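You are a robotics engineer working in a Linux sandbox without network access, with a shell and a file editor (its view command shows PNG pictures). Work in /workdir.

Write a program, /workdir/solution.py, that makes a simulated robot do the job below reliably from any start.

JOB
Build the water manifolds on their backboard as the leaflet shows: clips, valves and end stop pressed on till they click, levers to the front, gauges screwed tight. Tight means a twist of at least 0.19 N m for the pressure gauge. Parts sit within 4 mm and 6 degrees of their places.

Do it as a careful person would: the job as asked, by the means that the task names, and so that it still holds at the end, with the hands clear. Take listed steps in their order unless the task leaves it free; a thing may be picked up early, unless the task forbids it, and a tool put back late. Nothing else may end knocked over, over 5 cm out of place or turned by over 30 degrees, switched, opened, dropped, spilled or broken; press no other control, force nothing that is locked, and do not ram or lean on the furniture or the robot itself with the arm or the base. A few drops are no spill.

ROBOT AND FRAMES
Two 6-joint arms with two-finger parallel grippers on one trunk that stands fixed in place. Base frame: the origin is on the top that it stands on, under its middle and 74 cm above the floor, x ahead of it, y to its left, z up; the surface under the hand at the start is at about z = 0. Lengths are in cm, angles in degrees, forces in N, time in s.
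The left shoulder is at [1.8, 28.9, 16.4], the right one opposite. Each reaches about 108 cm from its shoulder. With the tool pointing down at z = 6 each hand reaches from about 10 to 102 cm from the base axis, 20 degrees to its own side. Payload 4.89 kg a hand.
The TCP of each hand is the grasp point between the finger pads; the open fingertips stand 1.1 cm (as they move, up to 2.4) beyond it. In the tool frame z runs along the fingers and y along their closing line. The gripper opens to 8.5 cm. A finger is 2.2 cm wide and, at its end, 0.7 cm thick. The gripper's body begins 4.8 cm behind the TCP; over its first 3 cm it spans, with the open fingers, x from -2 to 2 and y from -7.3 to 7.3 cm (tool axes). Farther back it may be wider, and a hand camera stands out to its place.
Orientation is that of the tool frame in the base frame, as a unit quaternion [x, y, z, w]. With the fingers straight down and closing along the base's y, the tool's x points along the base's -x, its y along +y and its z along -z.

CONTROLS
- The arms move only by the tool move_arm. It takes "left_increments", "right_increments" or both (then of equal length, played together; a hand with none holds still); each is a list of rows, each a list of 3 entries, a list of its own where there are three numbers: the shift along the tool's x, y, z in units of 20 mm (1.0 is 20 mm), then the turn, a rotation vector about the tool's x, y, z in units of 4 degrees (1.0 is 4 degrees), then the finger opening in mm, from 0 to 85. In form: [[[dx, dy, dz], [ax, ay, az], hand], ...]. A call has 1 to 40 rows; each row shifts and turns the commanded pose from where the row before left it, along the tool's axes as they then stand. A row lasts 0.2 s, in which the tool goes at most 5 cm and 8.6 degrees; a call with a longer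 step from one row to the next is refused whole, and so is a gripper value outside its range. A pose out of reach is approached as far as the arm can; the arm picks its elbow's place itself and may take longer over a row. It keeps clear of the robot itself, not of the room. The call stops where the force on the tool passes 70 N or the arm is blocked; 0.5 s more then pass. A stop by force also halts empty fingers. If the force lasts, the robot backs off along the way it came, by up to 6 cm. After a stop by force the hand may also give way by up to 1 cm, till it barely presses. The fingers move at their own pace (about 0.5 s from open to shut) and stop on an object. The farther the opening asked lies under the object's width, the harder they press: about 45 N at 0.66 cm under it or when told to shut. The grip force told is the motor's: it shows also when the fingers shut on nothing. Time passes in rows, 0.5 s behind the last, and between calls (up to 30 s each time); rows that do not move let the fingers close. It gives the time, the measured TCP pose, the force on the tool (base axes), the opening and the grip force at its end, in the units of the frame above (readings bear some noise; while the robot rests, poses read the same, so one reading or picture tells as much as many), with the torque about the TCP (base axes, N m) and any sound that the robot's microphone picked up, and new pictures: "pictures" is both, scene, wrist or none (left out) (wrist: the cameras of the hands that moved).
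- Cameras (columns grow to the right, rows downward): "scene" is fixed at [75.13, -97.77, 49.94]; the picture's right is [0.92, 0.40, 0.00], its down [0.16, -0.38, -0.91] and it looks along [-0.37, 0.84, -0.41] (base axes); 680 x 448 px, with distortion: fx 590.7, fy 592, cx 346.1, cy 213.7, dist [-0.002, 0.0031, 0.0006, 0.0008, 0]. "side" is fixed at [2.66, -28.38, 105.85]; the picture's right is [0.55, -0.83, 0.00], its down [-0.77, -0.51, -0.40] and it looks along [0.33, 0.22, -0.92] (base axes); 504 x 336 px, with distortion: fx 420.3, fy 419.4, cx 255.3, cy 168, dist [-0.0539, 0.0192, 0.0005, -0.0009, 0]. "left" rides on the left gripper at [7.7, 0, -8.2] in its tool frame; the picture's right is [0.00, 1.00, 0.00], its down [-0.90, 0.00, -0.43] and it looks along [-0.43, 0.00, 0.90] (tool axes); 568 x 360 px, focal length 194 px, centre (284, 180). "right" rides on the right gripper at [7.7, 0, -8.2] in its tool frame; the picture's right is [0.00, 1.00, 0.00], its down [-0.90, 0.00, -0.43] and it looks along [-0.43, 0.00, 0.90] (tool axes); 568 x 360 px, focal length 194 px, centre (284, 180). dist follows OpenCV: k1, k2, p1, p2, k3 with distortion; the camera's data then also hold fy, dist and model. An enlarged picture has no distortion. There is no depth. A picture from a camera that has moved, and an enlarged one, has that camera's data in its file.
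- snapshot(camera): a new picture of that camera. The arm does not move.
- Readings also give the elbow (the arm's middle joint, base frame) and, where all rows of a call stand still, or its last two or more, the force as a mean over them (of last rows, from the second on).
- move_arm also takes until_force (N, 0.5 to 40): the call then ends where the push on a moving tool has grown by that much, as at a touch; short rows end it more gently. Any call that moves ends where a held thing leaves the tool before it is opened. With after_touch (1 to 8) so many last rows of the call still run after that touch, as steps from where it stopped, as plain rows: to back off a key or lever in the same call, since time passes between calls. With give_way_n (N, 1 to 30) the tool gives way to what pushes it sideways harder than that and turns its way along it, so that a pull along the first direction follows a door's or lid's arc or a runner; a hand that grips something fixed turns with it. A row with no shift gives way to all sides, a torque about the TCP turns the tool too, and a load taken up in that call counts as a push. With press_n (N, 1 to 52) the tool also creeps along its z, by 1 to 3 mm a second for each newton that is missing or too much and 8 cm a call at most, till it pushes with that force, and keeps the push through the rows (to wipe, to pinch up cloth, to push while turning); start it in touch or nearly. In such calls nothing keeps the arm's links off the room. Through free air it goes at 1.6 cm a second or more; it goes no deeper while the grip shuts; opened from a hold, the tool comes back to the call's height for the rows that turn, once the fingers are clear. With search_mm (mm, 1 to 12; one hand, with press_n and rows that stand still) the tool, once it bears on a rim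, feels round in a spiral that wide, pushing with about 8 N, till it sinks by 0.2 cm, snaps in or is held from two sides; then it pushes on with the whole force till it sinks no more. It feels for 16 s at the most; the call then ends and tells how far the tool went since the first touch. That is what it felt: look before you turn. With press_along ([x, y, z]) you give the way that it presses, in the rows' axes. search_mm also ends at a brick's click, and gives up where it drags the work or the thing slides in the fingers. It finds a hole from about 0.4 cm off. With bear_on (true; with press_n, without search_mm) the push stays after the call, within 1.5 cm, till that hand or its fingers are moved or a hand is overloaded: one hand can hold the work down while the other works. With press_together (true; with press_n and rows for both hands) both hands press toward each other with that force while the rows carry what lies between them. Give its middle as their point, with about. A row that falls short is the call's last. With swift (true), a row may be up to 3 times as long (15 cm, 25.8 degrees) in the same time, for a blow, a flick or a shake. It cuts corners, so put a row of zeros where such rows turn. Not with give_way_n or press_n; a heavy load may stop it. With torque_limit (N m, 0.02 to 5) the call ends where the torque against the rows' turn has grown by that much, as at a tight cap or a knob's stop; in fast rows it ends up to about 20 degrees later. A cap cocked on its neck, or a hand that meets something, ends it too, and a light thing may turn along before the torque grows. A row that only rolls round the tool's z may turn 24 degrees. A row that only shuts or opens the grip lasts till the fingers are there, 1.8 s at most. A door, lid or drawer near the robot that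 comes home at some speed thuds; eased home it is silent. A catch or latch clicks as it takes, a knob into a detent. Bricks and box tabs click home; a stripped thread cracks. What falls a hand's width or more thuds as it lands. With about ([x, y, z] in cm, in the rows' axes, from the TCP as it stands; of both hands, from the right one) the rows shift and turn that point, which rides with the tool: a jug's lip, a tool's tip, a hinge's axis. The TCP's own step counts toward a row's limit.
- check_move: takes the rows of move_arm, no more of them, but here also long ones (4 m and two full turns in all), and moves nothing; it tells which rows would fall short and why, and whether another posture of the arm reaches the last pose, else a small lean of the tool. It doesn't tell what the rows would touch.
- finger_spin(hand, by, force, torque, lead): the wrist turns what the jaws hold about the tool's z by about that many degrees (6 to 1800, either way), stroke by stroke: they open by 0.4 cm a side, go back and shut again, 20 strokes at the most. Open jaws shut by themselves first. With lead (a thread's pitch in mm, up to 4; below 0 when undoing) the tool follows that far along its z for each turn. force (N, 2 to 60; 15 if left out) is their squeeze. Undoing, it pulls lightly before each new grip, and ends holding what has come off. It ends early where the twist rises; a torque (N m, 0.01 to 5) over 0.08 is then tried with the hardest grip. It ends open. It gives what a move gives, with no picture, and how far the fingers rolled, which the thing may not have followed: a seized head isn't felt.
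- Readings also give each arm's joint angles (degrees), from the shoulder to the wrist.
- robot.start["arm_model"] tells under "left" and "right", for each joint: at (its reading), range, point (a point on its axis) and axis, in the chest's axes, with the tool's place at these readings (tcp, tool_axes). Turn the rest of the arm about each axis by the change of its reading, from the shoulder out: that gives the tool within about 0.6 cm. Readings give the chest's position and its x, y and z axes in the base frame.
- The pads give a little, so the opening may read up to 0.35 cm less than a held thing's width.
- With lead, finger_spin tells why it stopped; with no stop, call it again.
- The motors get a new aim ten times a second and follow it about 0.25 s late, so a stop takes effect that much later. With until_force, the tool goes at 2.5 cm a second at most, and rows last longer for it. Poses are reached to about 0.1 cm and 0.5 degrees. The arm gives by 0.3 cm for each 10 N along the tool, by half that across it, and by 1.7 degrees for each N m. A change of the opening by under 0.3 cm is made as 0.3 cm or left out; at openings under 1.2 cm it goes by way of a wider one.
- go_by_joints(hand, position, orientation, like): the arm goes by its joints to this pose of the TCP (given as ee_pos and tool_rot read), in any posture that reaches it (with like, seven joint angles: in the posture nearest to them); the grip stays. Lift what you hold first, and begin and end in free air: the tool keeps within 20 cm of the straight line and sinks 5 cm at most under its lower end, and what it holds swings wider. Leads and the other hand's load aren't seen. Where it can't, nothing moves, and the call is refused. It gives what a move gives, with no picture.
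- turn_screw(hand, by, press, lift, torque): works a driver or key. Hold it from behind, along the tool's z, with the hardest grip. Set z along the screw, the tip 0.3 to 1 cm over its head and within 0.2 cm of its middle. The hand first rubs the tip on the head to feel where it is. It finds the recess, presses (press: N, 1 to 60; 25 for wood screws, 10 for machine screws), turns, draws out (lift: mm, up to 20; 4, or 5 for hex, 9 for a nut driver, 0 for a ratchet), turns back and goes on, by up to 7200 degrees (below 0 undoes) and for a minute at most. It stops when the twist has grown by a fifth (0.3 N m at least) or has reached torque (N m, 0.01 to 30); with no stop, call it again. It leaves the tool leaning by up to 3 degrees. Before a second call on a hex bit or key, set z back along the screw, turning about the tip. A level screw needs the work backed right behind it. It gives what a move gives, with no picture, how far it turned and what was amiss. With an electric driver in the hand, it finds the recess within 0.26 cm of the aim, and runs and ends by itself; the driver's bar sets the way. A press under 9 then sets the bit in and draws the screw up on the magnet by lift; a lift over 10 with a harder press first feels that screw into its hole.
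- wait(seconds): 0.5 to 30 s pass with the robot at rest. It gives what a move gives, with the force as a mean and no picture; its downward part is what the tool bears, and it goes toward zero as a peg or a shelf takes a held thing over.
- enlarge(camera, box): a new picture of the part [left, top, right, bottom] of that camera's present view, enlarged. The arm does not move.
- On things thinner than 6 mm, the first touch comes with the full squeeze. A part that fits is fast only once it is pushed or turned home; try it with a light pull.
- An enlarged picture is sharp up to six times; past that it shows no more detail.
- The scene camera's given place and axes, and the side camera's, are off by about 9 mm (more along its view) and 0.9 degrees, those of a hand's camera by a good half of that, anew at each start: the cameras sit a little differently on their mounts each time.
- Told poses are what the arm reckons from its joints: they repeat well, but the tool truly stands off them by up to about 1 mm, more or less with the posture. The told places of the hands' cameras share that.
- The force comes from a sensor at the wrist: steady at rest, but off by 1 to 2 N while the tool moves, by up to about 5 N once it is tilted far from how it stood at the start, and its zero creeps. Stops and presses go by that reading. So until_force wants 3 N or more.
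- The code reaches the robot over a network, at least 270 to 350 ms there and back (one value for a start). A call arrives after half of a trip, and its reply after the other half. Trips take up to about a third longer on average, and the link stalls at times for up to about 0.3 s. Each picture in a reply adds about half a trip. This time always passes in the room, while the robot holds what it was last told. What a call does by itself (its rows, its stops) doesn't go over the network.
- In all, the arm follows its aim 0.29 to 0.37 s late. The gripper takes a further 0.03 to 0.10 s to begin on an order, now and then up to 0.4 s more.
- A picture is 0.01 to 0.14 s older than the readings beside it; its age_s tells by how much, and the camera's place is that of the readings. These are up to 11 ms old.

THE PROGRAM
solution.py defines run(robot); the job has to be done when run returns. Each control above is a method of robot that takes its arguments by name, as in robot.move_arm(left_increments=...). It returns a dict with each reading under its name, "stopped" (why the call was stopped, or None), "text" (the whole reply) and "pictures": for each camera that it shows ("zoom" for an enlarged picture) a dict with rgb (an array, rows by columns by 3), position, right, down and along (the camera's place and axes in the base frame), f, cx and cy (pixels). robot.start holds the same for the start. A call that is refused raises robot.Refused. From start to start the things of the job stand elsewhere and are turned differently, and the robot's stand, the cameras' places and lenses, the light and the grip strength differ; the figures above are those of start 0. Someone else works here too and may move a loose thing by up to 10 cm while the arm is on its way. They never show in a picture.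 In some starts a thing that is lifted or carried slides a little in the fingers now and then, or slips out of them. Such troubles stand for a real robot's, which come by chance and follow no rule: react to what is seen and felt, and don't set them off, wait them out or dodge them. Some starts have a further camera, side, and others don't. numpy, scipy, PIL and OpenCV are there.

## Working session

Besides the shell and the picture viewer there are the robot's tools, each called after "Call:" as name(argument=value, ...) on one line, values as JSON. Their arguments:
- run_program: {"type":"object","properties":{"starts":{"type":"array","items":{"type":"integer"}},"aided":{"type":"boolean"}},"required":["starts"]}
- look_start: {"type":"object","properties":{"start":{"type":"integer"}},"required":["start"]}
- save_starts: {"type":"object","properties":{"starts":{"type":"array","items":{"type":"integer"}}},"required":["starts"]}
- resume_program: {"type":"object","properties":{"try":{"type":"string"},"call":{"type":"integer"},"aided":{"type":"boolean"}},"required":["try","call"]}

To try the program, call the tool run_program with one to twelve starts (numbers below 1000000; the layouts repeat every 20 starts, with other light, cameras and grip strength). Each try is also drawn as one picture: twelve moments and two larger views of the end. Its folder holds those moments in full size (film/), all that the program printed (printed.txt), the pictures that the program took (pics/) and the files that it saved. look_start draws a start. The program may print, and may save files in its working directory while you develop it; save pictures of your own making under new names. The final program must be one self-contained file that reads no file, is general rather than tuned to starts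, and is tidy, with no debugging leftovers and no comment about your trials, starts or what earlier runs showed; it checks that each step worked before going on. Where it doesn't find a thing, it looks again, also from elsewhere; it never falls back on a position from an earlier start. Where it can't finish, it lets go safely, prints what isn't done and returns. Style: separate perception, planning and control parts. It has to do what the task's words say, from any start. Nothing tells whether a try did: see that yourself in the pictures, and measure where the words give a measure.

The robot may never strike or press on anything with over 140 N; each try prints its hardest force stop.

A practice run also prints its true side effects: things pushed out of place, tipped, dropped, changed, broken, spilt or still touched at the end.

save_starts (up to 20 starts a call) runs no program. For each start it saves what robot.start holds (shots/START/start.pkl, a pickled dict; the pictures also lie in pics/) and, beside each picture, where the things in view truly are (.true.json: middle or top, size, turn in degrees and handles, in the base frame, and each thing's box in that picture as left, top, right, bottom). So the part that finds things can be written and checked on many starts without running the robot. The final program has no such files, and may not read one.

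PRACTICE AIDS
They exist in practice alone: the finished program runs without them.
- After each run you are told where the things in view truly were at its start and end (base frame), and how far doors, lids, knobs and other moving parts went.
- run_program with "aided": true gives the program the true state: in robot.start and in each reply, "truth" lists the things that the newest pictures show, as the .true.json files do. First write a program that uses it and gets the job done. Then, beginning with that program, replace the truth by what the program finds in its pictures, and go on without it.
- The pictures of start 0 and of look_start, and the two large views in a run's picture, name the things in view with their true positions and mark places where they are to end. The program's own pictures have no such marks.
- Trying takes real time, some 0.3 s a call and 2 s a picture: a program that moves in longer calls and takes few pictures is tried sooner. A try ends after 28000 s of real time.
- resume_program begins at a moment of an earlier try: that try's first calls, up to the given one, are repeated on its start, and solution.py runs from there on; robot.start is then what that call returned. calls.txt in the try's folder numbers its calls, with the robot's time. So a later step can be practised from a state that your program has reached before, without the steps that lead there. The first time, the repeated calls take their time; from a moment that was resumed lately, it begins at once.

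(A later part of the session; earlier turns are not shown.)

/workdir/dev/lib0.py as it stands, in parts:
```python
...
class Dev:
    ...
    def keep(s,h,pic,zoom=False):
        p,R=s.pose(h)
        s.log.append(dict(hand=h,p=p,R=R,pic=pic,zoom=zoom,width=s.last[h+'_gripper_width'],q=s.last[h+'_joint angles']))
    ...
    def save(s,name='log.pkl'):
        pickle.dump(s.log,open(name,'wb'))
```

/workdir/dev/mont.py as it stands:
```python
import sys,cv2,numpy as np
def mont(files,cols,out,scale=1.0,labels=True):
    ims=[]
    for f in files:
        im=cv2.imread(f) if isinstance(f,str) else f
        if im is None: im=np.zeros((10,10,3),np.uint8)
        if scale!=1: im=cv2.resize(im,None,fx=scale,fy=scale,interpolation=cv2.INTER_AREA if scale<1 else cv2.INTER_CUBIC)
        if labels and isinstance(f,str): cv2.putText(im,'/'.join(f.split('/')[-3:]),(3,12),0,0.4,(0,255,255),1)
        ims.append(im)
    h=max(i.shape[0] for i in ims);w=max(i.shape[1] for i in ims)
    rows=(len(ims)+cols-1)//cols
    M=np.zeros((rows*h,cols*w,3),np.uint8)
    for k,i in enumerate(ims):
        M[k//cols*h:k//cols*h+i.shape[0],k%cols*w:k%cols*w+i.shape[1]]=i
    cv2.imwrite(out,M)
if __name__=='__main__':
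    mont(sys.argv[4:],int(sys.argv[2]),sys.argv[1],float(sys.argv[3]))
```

```bash
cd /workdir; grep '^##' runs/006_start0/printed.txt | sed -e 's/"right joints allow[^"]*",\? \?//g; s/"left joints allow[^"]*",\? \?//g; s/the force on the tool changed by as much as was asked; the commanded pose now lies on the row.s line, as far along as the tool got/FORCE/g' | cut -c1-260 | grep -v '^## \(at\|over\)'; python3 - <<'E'
import pickle,cv2,sys
sys.path.insert(0,'dev')
from mont import mont
L=pickle.load(open('runs/006_start0/log.pkl','rb'))
ims=[]
for i,e in enumerate(L):
    im=cv2.resize(e['pic']['rgb'][:,:,::-1].copy(),(568,360));cv2.putText(im,str(i),(3,16),0,0.6,(0,255,255),2);ims.append(im)
mont([ims[k] for k in (0,1,2,3,6,11,12,13,17,18,19,21)],3,'v/a.png')
E
```

```text
## (3, 0, {}) 9.1 [28.49, -19.14, 3.36] F [-0.5, -0.2, 1.2] M [-0.09, -0.09, -0.05] w 2.8 45.4 None [] []
## lifted 10.6 [28.45, -19.11, 16.02] F [-0.2, 0.1, -5.5] M [0.0, -0.02, 0.0] w 2.8 44.3 None [] []
## (12, 0.4, {'until_force': 8}) 18.6 [40.49, -6.91, 6.28] F [0.5, -0.4, -2.0] M [0.1, 0.15, 0.05] w 2.8 45.1 stopped in row 12 (right hand): FORCE ["stopped in row 12 (right hand): FORCE"] ['stopped in row 12 (right hand)']
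## (3, 0, {}) 20.2 [40.49, -6.91, 6.28] F [-0.1, 0.1, -3.1] M [0.01, 0.03, 0.01] w 2.8 44.6 None [] []
## (3, 0, {}) 22.0 [40.49, -6.91, 6.28] F [-0.1, 0.0, 0.1] M [0.0, -0.02, 0.0] w 4.25 0.0 None [] []
## (3, 0, {}) 30.5 [17.44, -24.75, 6.62] F [0.7, -0.8, 0.4] M [0.1, 0.1, 0.0] w 0.0 35.8 None [] []
## lifted 32.1 [17.46, -24.75, 16.02] F [0.4, -0.6, -0.5] M [0.07, 0.05, -0.01] w 0.0 36.4 None [] []
## (12, 0.4, {'until_force': 8}) 40.5 [34.46, -12.99, 5.09] F [-0.1, 0.0, 0.1] M [-0.01, -0.03, 0.0] w 0.0 36.1 None [] []
## (3, 0, {}) 42.0 [34.46, -12.99, 5.1] F [-0.1, -0.1, 0.3] M [-0.01, -0.03, 0.0] w 0.0 36.5 None [] []
## (3, 0, {}) 43.8 [34.46, -12.99, 5.09] F [-0.2, 0.0, 0.5] M [-0.01, -0.03, 0.01] w 4.2 0.1 None [] []
## (3, 0, {}) 53.4 [49.35, -29.71, 4.05] F [-3.3, 4.5, 21.7] M [0.02, 0.27, 0.0] w 1.27 44.8 None [] []
## lifted 54.9 [49.26, -29.78, 15.19] F [0.8, -0.1, -0.4] M [0.01, 0.11, 0.01] w 1.27 45.2 None [] []
## (12, 0.3, {'until_force': 6}) 63.4 [29.04, -1.44, 10.19] F [0.3, -0.1, 0.4] M [0.07, 0.01, 0.01] w 1.27 44.9 stopped in row 6 (right hand): FORCE ["stopped in row 6 (right hand): FORCE"] ['stopped in row 6 (right hand)']
## (3, 0, {}) 65.9 [28.99, -1.44, 10.19] F [2.1, 1.5, -0.8] M [0.08, -0.06, 0.0] w 1.27 45.1 None [] []
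## (8, 0, {'press_n': 15}) 68.4 [29.0, -1.41, 10.17] F [-0.1, 1.1, 12.6] M [0.04, 0.02, -0.01] w 1.27 44.7 None [] []
## (8, 0, {'press_n': 25}) 71.0 [29.02, -1.42, 10.03] F [-1.4, -3.6, 22.2] M [0.07, -0.11, 0.01] w 1.27 45.1 None ['heard: snap'] ['heard']
## (8, 0, {'press_n': 35}) 73.5 [29.02, -1.41, 10.0] F [-3.7, -6.0, 35.8] M [-0.15, 0.09, 0.01] w 1.27 44.6 None [] []
## (8, 0, {'press_n': 50}) 76.0 [29.06, -1.38, 9.6] F [-4.1, -4.0, 47.8] M [-0.05, 0.12, 0.01] w 1.27 44.5 None [] []
## (3, 0, {}) 79.0 [29.05, -1.38, 9.6] F [0.8, -0.4, 0.4] M [0.04, 0.1, 0.0] w 2.75 0.1 None [] []
## (3, 0, {}) 88.2 [67.33, -23.99, 3.28] F [-0.1, 0.0, 2.2] M [0.13, -0.03, 0.03] w 1.32 44.4 None [] []
## lifted 89.7 [67.32, -23.99, 16.01] F [0.1, 0.1, -1.0] M [-0.03, 0.0, -0.01] w 1.32 45.3 None [] []
## (12, 0.3, {'until_force': 6}) 97.3 [48.1, -20.51, 9.44] F [0.5, 0.5, 0.9] M [0.0, 0.06, 0.0] w 1.27 44.5 stopped in row 8 (right hand): FORCE ["stopped in row 8 (right hand): FORCE"] ['stopped in row 8 (right hand)']
## (3, 0, {}) 98.8 [48.1, -20.51, 9.44] F [0.3, 0.1, 0.7] M [0.02, 0.05, 0.02] w 1.27 44.9 None [] []
## (8, 0, {'press_n': 15}) 101.3 [48.13, -20.47, 9.42] F [-1.4, 0.3, 13.3] M [0.01, 0.07, 0.01] w 1.27 44.8 None [] []
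## (8, 0, {'press_n': 25}) 103.9 [48.09, -20.49, 9.3] F [-8.9, 1.0, 26.9] M [-0.02, 0.18, 0.03] w 1.27 44.6 None ['heard: snap'] ['heard']
## (8, 0, {'press_n': 35}) 106.5 [48.09, -20.49, 9.3] F [-11.9, 0.2, 37.2] M [0.05, 0.27, 0.0] w 1.27 44.7 None [] []
## (8, 0, {'press_n': 50}) 109.0 [48.09, -20.49, 9.28] F [-15.2, -0.5, 49.3] M [0.02, 0.28, 0.02] w 1.27 44.2 None [] []
## (3, 0, {}) 112.0 [48.09, -20.49, 9.27] F [0.0, -0.1, 0.3] M [0.02, -0.01, 0.02] w 2.75 0.1 None [] []
## (3, 0, {}) 146.1 [19.66, 9.16, 10.26] F [-0.5, 0.4, 1.0] M [-0.01, -0.06, 0.0] w 1.52 44.6 None [] []
## lifted 147.9 [19.78, 9.14, 23.92] F [-0.3, -0.7, -0.9] M [0.11, -0.06, 0.0] w 1.52 44.6 None [] []
## (12, 0.3, {'until_force': 6}) 155.8 [35.15, -1.61, 15.92] F [0.5, -0.4, -5.9] M [0.04, 0.01, 0.01] w 1.52 45.2 stopped in row 7 (left hand): FORCE ["stopped in row 7 (left hand): FORCE"] ['stopped in row 7 (left hand)']
## (3, 0, {}) 157.3 [35.16, -1.62, 15.94] F [-0.1, 0.2, -6.4] M [0.05, 0.03, 0.01] w 1.52 45.1 None [] []
## (8, 0, {'press_n': 15}) 159.8 [35.19, -1.62, 15.49] F [-3.1, 1.3, 13.2] M [0.18, 0.16, 0.0] w 1.52 44.9 None [] []
## (8, 0, {'press_n': 25}) 162.3 [35.19, -1.63, 15.01] F [-3.0, 0.7, 17.5] M [0.29, 0.29, 0.02] w 1.52 44.9 None ['heard: snap'] ['heard']
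## (8, 0, {'press_n': 35}) 164.9 [35.19, -1.63, 14.8] F [-6.1, 3.7, 32.6] M [0.41, 0.32, 0.03] w 1.52 45.1 None [] []
## (8, 0, {'press_n': 50}) 167.4 [35.18, -1.66, 14.54] F [-9.9, 6.8, 47.9] M [0.48, 0.3, 0.02] w 1.52 44.6 None [] []
## (3, 0, {}) 170.5 [35.21, -1.68, 14.54] F [-0.3, -0.6, 1.1] M [0.09, -0.08, 0.01] w 3.05 0.0 None [] []
## (3, 0, {}) 179.2 [24.59, 20.2, 10.25] F [-0.2, -0.6, 1.0] M [0.12, -0.01, 0.0] w 1.52 44.4 None [] []
## lifted 181.1 [24.59, 20.26, 24.02] F [0.5, -0.2, -1.5] M [0.03, 0.05, 0.0] w 1.52 45.2 None [] []
## (12, 0.3, {'until_force': 6}) 189.5 [38.74, -5.16, 16.14] F [-0.2, -0.8, -1.6] M [0.15, -0.04, 0.01] w 1.52 44.1 stopped in row 7 (left hand): FORCE ["stopped in row 7 (left hand): FORCE"] ['stopped in row 7 (left hand)']
## (3, 0, {}) 191.0 [38.74, -5.16, 16.17] F [-0.3, -0.3, -1.7] M [0.12, -0.02, 0.02] w 1.52 45.3 None [] []
## (8, 0, {'press_n': 15}) 193.6 [38.74, -5.19, 15.5] F [-1.7, 1.5, 13.5] M [0.2, 0.14, 0.02] w 1.52 44.9 None [] []
## (8, 0, {'press_n': 25}) 196.1 [38.75, -5.17, 15.36] F [-2.8, 0.7, 22.4] M [0.22, 0.12, 0.01] w 1.52 44.7 None [] []
## (8, 0, {'press_n': 35}) 198.6 [38.77, -5.17, 14.61] F [-6.0, 6.4, 31.2] M [0.27, 0.26, 0.02] w 1.52 44.6 None ['heard: snap'] ['heard']
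## (8, 0, {'press_n': 50}) 201.2 [38.77, -5.18, 14.55] F [-9.1, 9.5, 48.4] M [0.35, 0.36, 0.0] w 1.52 44.9 None [] []
## (3, 0, {}) 204.2 [38.77, -5.18, 14.55] F [-0.1, -0.3, 0.4] M [0.04, -0.05, 0.01] w 3.05 0.0 None [] []
## (3, 0, {}) 214.1 [16.68, 17.09, 5.09] F [-0.2, -0.4, 0.9] M [0.08, -0.01, 0.01] w 2.48 44.8 None [] []
## lifted 216.0 [16.72, 17.13, 23.96] F [0.1, -0.4, -1.0] M [0.06, -0.03, -0.01] w 2.48 44.8 None [] []
## (12, 0.3, {'until_force': 6}) 227.2 [42.32, -8.68, 9.9] F [0.0, -0.8, 2.1] M [0.12, 0.01, 0.0] w 2.48 44.6 stopped in row 11 (left hand): FORCE ["stopped in row 11 (left hand): FORCE"] ['stopped in row 11 (left hand)']
## (3, 0, {}) 228.8 [42.32, -8.67, 9.9] F [-0.2, -0.6, 1.6] M [0.1, -0.01, 0.0] w 2.48 44.3 None [] []
## (8, 0, {'press_n': 15}) 231.3 [42.33, -8.7, 9.88] F [-2.4, 1.1, 14.9] M [0.19, 0.09, 0.0] w 2.48 45.0 None [] []
## (8, 0, {'press_n': 25}) 233.8 [42.3, -8.67, 9.79] F [-5.7, 5.3, 24.0] M [0.02, -0.05, 0.02] w 2.48 44.7 None ['heard: snap'] ['heard']
## (8, 0, {'press_n': 35}) 236.4 [42.38, -8.78, 9.3] F [-4.2, 3.3, 32.1] M [0.07, 0.18, 0.02] w 2.45 44.5 None [] []
## (8, 0, {'press_n': 50}) 238.9 [42.42, -8.79, 8.4] F [-5.6, 3.0, 47.6] M [0.35, 0.54, 0.1] w 2.45 44.7 None [] []
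## (3, 0, {}) 241.5 [42.42, -8.79, 8.41] F [0.2, -0.2, 0.6] M [0.03, 0.0, 0.01] w 3.8 0.0 None [] []
## (3, 0, {}) 265.9 [52.01, -44.44, 4.32] F [-0.1, -0.3, 0.3] M [0.05, -0.01, 0.0] w 4.35 44.9 None [] []
## lifted 267.7 [52.06, -44.36, 20.0] F [-0.1, 0.1, -0.8] M [-0.03, -0.02, -0.01] w 4.35 45.0 None [] []
## (12, 0.2, {'until_force': 5}) 275.6 [47.43, -13.88, 12.03] F [0.2, -0.1, 0.4] M [0.02, 0.0, 0.0] w 4.35 44.8 stopped in row 6 (right hand): FORCE ["stopped in row 6 (right hand): FORCE"] ['stopped in row 6 (right hand)']
## (3, 0, {}) 277.1 [47.42, -13.88, 12.03] F [0.2, -0.3, 0.2] M [0.05, -0.01, 0.0] w 4.35 44.2 None [] []
```

View /workdir/v/a.png

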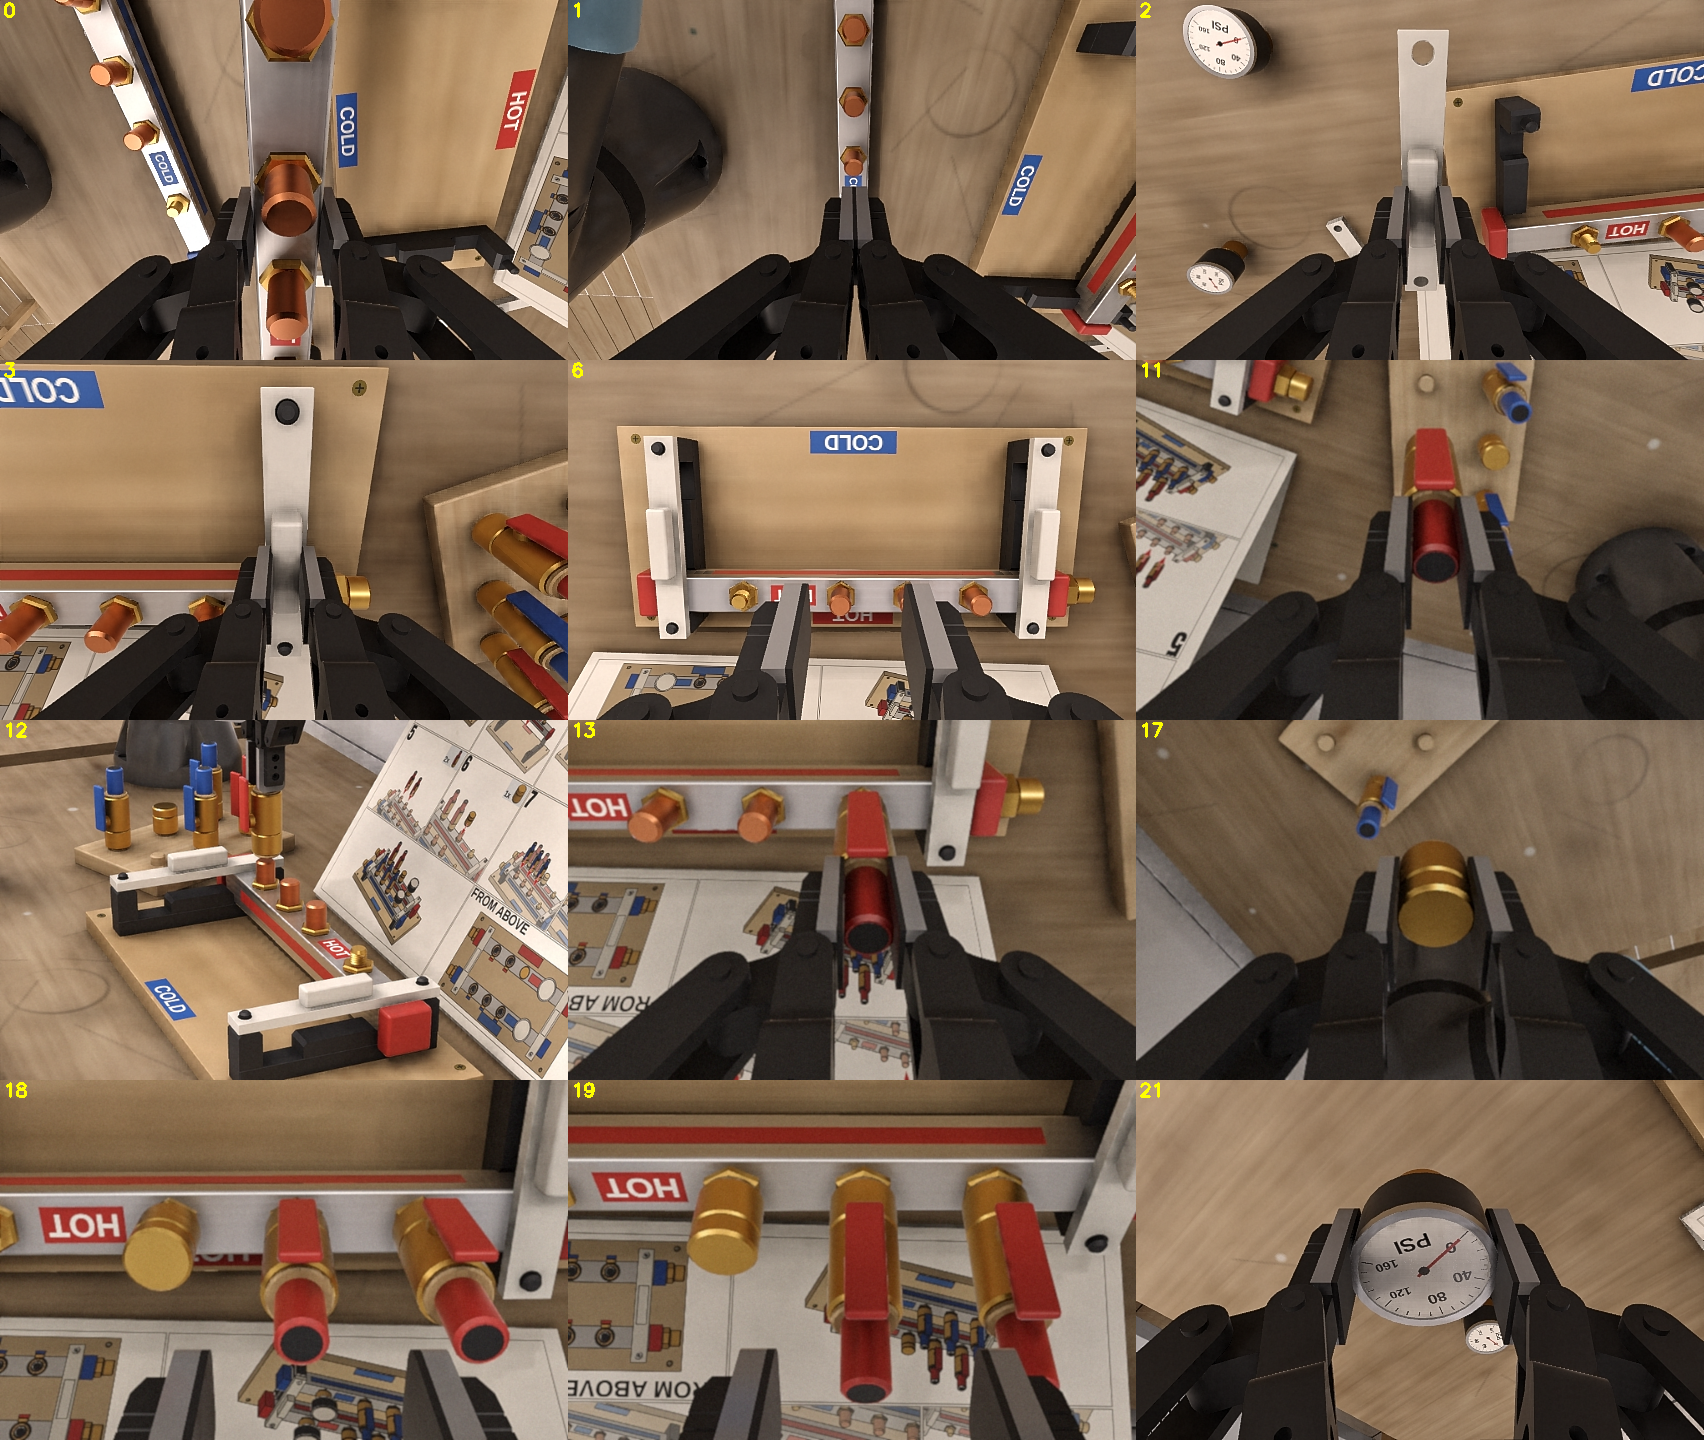

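```bash
cd /workdir; grep -n '^## at' runs/006_start0/printed.txt | cut -c1-420 | sed -n 2,3p; tail -3 runs/006_start0/calls.txt
cat > dev/e5.py <<'E'
def run(robot):
    d=Dev(robot);h='right';d.open[h]=0
    def show(tag,h):
        r=d.last;extra=[l for l in r['text'].split('\n') if not l.startswith(('left_','right_','chest','time_s','right joints'))]
        print('##',tag,r['time_s'],r[h+'_ee_pos'],r[h+'_joint angles'][6],'F',r[h+'_contact_force'],'M',r[h+'_moment'],'w',r[h+'_gripper_width'],r[h+'_grip_force'],r['stopped'],extra,[k for k in r if k not in robot.start and 'mean' not in k])
    for k in range(3):
        d.last=robot.finger_spin(hand=h,by=900,force=20,torque=0.25,lead=1.3);show('spin',h)
        r=robot.snapshot(camera='right');print([(t['centre'],t['yaw'],t['tilt']) for t in r['truth'] if 'gauge' in t['name']])
        r=robot.enlarge(camera='scene',box=[320,170,440,290]);d.keep(h,r['pictures']['zoom'],True)
    d.save()
E
cat dev/lib0.py dev/e5.py > solution.py
```

```text
20:## at 28.6 [17.44, -24.75, 6.62] F [0.8, -0.7, 0.5] M [0.08, 0.09, 0.01] w 3.95 0.0 None ["right hand out of reach, approached as far as the arm can: row 1 (row 1: the arm would meet the robot's body; short by 0.6 cm and 0.0 degrees)", "right joints allow a turn about the tool's z of: [110.0, -20.0]"] ['right hand out of reach, approached as far as the arm can', "right joints allow a turn about the tool's z of"]
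35:## at 51.6 [49.31, -29.81, 4.11] F [-6.7, -0.8, 24.9] M [0.25, 0.42, 0.04] w 2.88 3.9 None ["right joints allow a turn about the tool's z of: [210.0, -130.0]"] ["right joints allow a turn about the tool's z of"]
152 273.6 s wait
153 275.6 s move_arm
154 277.1 s move_arm
```

Call:
resume_program(try="006_start0", call=154, aided=true)

```text
start 0: the program ran to its end; ended at 408 s after 9 calls; force stops 0; side effects: none; picture: runs/007_start0/film.png
truly, at the start (base frame, cm): hot manifold middle [28.6, -19.3, 2.8], turned -53.0 degrees; cold manifold middle [17.7, -24.8, 2.8], turned -41.0 degrees; saddle clip middle [49.2, -29.8, 1.1], turned -53.0 degrees; saddle clip middle [67.3, -24.0, 1.1], turned -29.0 degrees; ball valve middle [14.1, 11.2, 6.0], turned -24.0 degrees; ball valve middle [22.0, 14.3, 6.0], turned -24.0 degrees; ball valve middle [18.9, 22.2, 6.0], turned -24.0 degrees; ball valve middle [19.6, 8.8, 6.0], turned -24.0 degrees; ball valve middle [24.4, 19.8, 6.0], turned -24.0 degrees; end stop middle [16.7, 17.1, 3.3], turned -24.0 degrees; pressure gauge middle [52.0, -44.4, 2.1], turned -71.0 degrees; pressure gauge middle [74.7, -37.7, 2.1], turned -164.0 degrees; manifold leaflet middle [56.1, 2.2, 13.3], turned -47.0 degrees; valve block middle [19.4, 15.9, 1.4], turned -24.0 degrees
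truly, at the end (base frame, cm): hot manifold middle [40.7, -7.1, 5.7], turned -45.0 degrees; cold manifold middle [17.7, -24.8, 2.8], turned -41.0 degrees; saddle clip middle [29.0, -1.4, 7.1], turned -45.0 degrees; saddle clip middle [48.1, -20.5, 7.1], turned -45.0 degrees; ball valve middle [14.1, 11.2, 6.0], turned -24.0 degrees; ball valve middle [22.0, 14.3, 6.0], turned -24.0 degrees; ball valve middle [18.9, 22.2, 6.0], turned -24.0 degrees; ball valve middle [34.9, -1.9, 10.7], turned -45.0 degrees; ball valve middle [38.4, -5.4, 10.7], turned -45.0 degrees; end stop middle [42.2, -8.7, 8.0], turned -180.0 degrees; pressure gauge middle [47.4, -13.8, 8.6], turned 160.0 degrees; pressure gauge middle [74.7, -37.7, 2.1], turned -164.0 degrees; manifold leaflet middle [56.1, 2.2, 13.3], turned -47.0 degrees; valve block middle [19.4, 15.9, 1.4], turned -24.0 degrees
## spin 331.1 [47.35, -13.89, 11.61] 153.4 F [1.0, -0.3, 0.4] M [0.03, 0.12, 0.0] w 6.45 0.0 None ['fingers rolled: 900.0', 'strokes: 6'] ['fingers rolled', 'strokes']
[([47.4, -13.9, 9.0], 157.0, 0), ([74.7, -37.7, 2.1], -164.0, 0)]
## spin 394.0 [47.38, -13.88, 11.38] 88.6 F [0.9, -0.3, 0.1] M [0.04, 0.11, -0.01] w 6.45 0.0 the twist at the wrist rose to the torque asked for ['fingers rolled: 665.0', 'strokes: 6', 'stopped: the twist at the wrist rose to the torque asked for'] ['fingers rolled', 'strokes']
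[([47.4, -13.8, 8.6], 162.0, 0), ([74.7, -37.7, 2.1], -164.0, 0)]
## spin 407.4 [47.38, -13.89, 11.43] 89.5 F [0.8, -0.7, -0.1] M [0.1, 0.1, -0.03] w 6.45 0.0 the twist at the wrist rose to the torque asked for ['fingers rolled: 0.0', 'strokes: 2', 'stopped: the twist at the wrist rose to the torque asked for'] ['fingers rolled', 'strokes']
[([47.4, -13.8, 8.6], 160.0, 0), ([74.7, -37.7, 2.1], -164.0, 0)]
```

```bash
cd /workdir; ls; ls dev dev/src runs; cat dev/src/00_head.py
```

```text
dev
pics
runs
shots
solution.py
start0
v
dev:
core.py
dimfit.py
e1.py
e2.py
e3.py
e4.py
e5.py
lib0.py
meas.py
mont.py
sfm.py
shapes0.py
src

dev/src:
00_head.py

runs:
002_start0
003_start0
004_start0
005_start11
005_start2
005_start28
006_start0
007_start0
"""Builds the water manifold set on its backboard, in the order that the leaflet gives.

Parts of this file:
  geometry    poses and convex solids
  models      the shapes of the kit, the gripper and the fixed surroundings
  perception  finding things in the hand cameras' pictures and measuring their poses
  planning    arm kinematics, clearances, and the choice of grasps, views and paths
  control     the robot's calls, wrapped as moves, grips and presses
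  job         the steps of the leaflet, each checked before the next

Lengths are in cm, angles in degrees, forces in N.  A pose is a 4 x 4 matrix in the base frame.
"""
import itertools
from dataclasses import dataclass, field
from functools import lru_cache

import cv2
import numpy as np
from scipy.spatial import ConvexHull
from scipy.spatial.transform import Rotation


# ======================================================================================
# Geometry
# ======================================================================================

X, Y, Z = np.eye(3)


def pose(position=(0, 0, 0), rotation=None):
    result = np.eye(4)
    result[:3, 3] = position
    if rotation is not None:
        result[:3, :3] = rotation
    return result


def shift(x=0.0, y=0.0, z=0.0):
    return pose((x, y, z))


def spin(vector):
    """The rotation matrix of a rotation vector in degrees."""
    return cv2.Rodrigues(np.radians(np.asarray(vector, float)))[0]


def turn(axis, angle):
    return pose(rotation=spin(axis * angle))


def rotation_vector(rotation):
    return Rotation.from_matrix(rotation).as_rotvec(degrees=True)


def inverse(frame):
    return pose(-frame[:3, :3].T @ frame[:3, 3], frame[:3, :3].T)


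def apply(frame, points):
    return np.asarray(points, float) @ frame[:3, :3].T + frame[:3, 3]


def unit(vectors):
    return vectors / np.maximum(np.linalg.norm(vectors, axis=-1, keepdims=True), 1e-9)


def heading(vector):
    return np.degrees(np.arctan2(vector[1], vector[0]))


def wrap(angle):
    return (angle + 180.0) % 360.0 - 180.0


def angle_between(a, b):
    return np.degrees(np.arccos(np.clip(unit(a) @ unit(b), -1.0, 1.0)))


def distance(a, b):
    """The distance between the origins of two poses."""
    return np.linalg.norm(a[:3, 3] - b[:3, 3])


def downward(position, yaw, pitch=0.0):
    """A tool pose with the fingers down and the camera's side toward the heading yaw."""
    return pose(position) @ turn(Z, yaw) @ turn(X, 180.0) @ turn(Y, pitch)


class Solid:
    """A convex piece of one material."""

    def __init__(self, material, points):
        points = np.asarray(points, float)
        hull = ConvexHull(points)
        self.material = material
        self.corners = points[hull.vertices]
        self.planes, face = np.unique(hull.equations.round(5) + 0.0, axis=0, return_inverse=True)
        edges = np.array([(*np.delete(hull.simplices[i], k), face[i], face[j])
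                          for i, neighbours in enumerate(hull.neighbors)
                          for k, j in enumerate(neighbours) if i < j and face[i] != face[j]])
        self.edge_ends, self.edge_faces = points[edges[:, :2]], edges[:, 2:]
        self.low, self.high = self.corners.min(0), self.corners.max(0)
        self.centre = (self.low + self.high) / 2
        self.radius = np.linalg.norm(self.corners - self.centre, axis=1).max()

    def hit(self, eye, rays):
        """How far each unit ray goes from the eye till it enters the solid."""
        depth = np.full(len(rays), np.inf)
        offset = self.centre - eye
        near = np.flatnonzero(offset @ offset - (rays @ offset) ** 2 < self.radius ** 2)
        if len(near):
            slope = rays[near] @ self.planes[:, :3].T + 1e-12
            reach = -(self.planes[:, :3] @ eye + self.planes[:, 3]) / slope
            enter = np.where(slope < 0, reach, -np.inf).max(1)
            leave = np.where(slope > 0, reach, np.inf).min(1)
            depth[near] = np.where((enter < leave) & (enter > 0), enter, np.inf)
        return depth

    def outline(self, eye, spacing):
        """Points on the silhouette as seen from the eye, with their outward normals."""
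        facing = self.planes[:, :3] @ eye + self.planes[:, 3] > 0
        ends = self.edge_ends[facing[self.edge_faces[:, 0]] != facing[self.edge_faces[:, 1]]]
        start, along = ends[:, 0], ends[:, 1] - ends[:, 0]
        normals = unit(np.cross(along, start - eye))
        normals *= np.sign(np.sum(normals * (start - self.centre), axis=1))[:, None]
        lengths = np.linalg.norm(np.cross(along, unit(start - eye)), axis=1)
        total = np.cumsum(lengths)
        marks = np.arange(spacing / 2, total[-1] if len(total) else 0, spacing)
        edge = np.searchsorted(total, marks)
        share = (total[edge] - marks) / lengths[edge]
        return start[edge] + share[:, None] * along[edge], normals[edge]


def box(material, xs, ys, zs, bevel=0.0):
    corners = np.array(list(itertools.product(xs, ys, zs)), float)
    if bevel:
        inward = bevel * np.sign(corners.mean(0) - corners)
        steps = np.vstack([1 - np.eye(3), 0.3 + 0.7 * np.eye(3)])
        corners = np.vstack([corners + inward * step for step in steps])
    return Solid(material, corners)


def lathe(material, profile, frame=np.eye(4), sides=20):
    """A body of revolution about the frame's z, from (radius, height) pairs."""
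    angles = (np.arange(sides) + 0.5) * 2 * np.pi / sides
    rings = [(r * np.cos(a), r * np.sin(a), z) for r, z in profile for a in angles]
    return Solid(material, apply(frame, rings))


def cast(bodies, eye, rays):
    """The first solid of the (shape, pose) bodies that each ray meets: depth and material."""
    depth = np.full(len(rays), np.inf)
    material = np.full(len(rays), "", dtype="U8")
    for shape, frame in bodies:
        local_eye, local_rays = apply(inverse(frame), eye), rays @ frame[:3, :3]
        for solid in shape:
            reach = solid.hit(local_eye, local_rays)
            nearer = reach < depth
            depth[nearer], material[nearer] = reach[nearer], solid.material
    return depth, material
```

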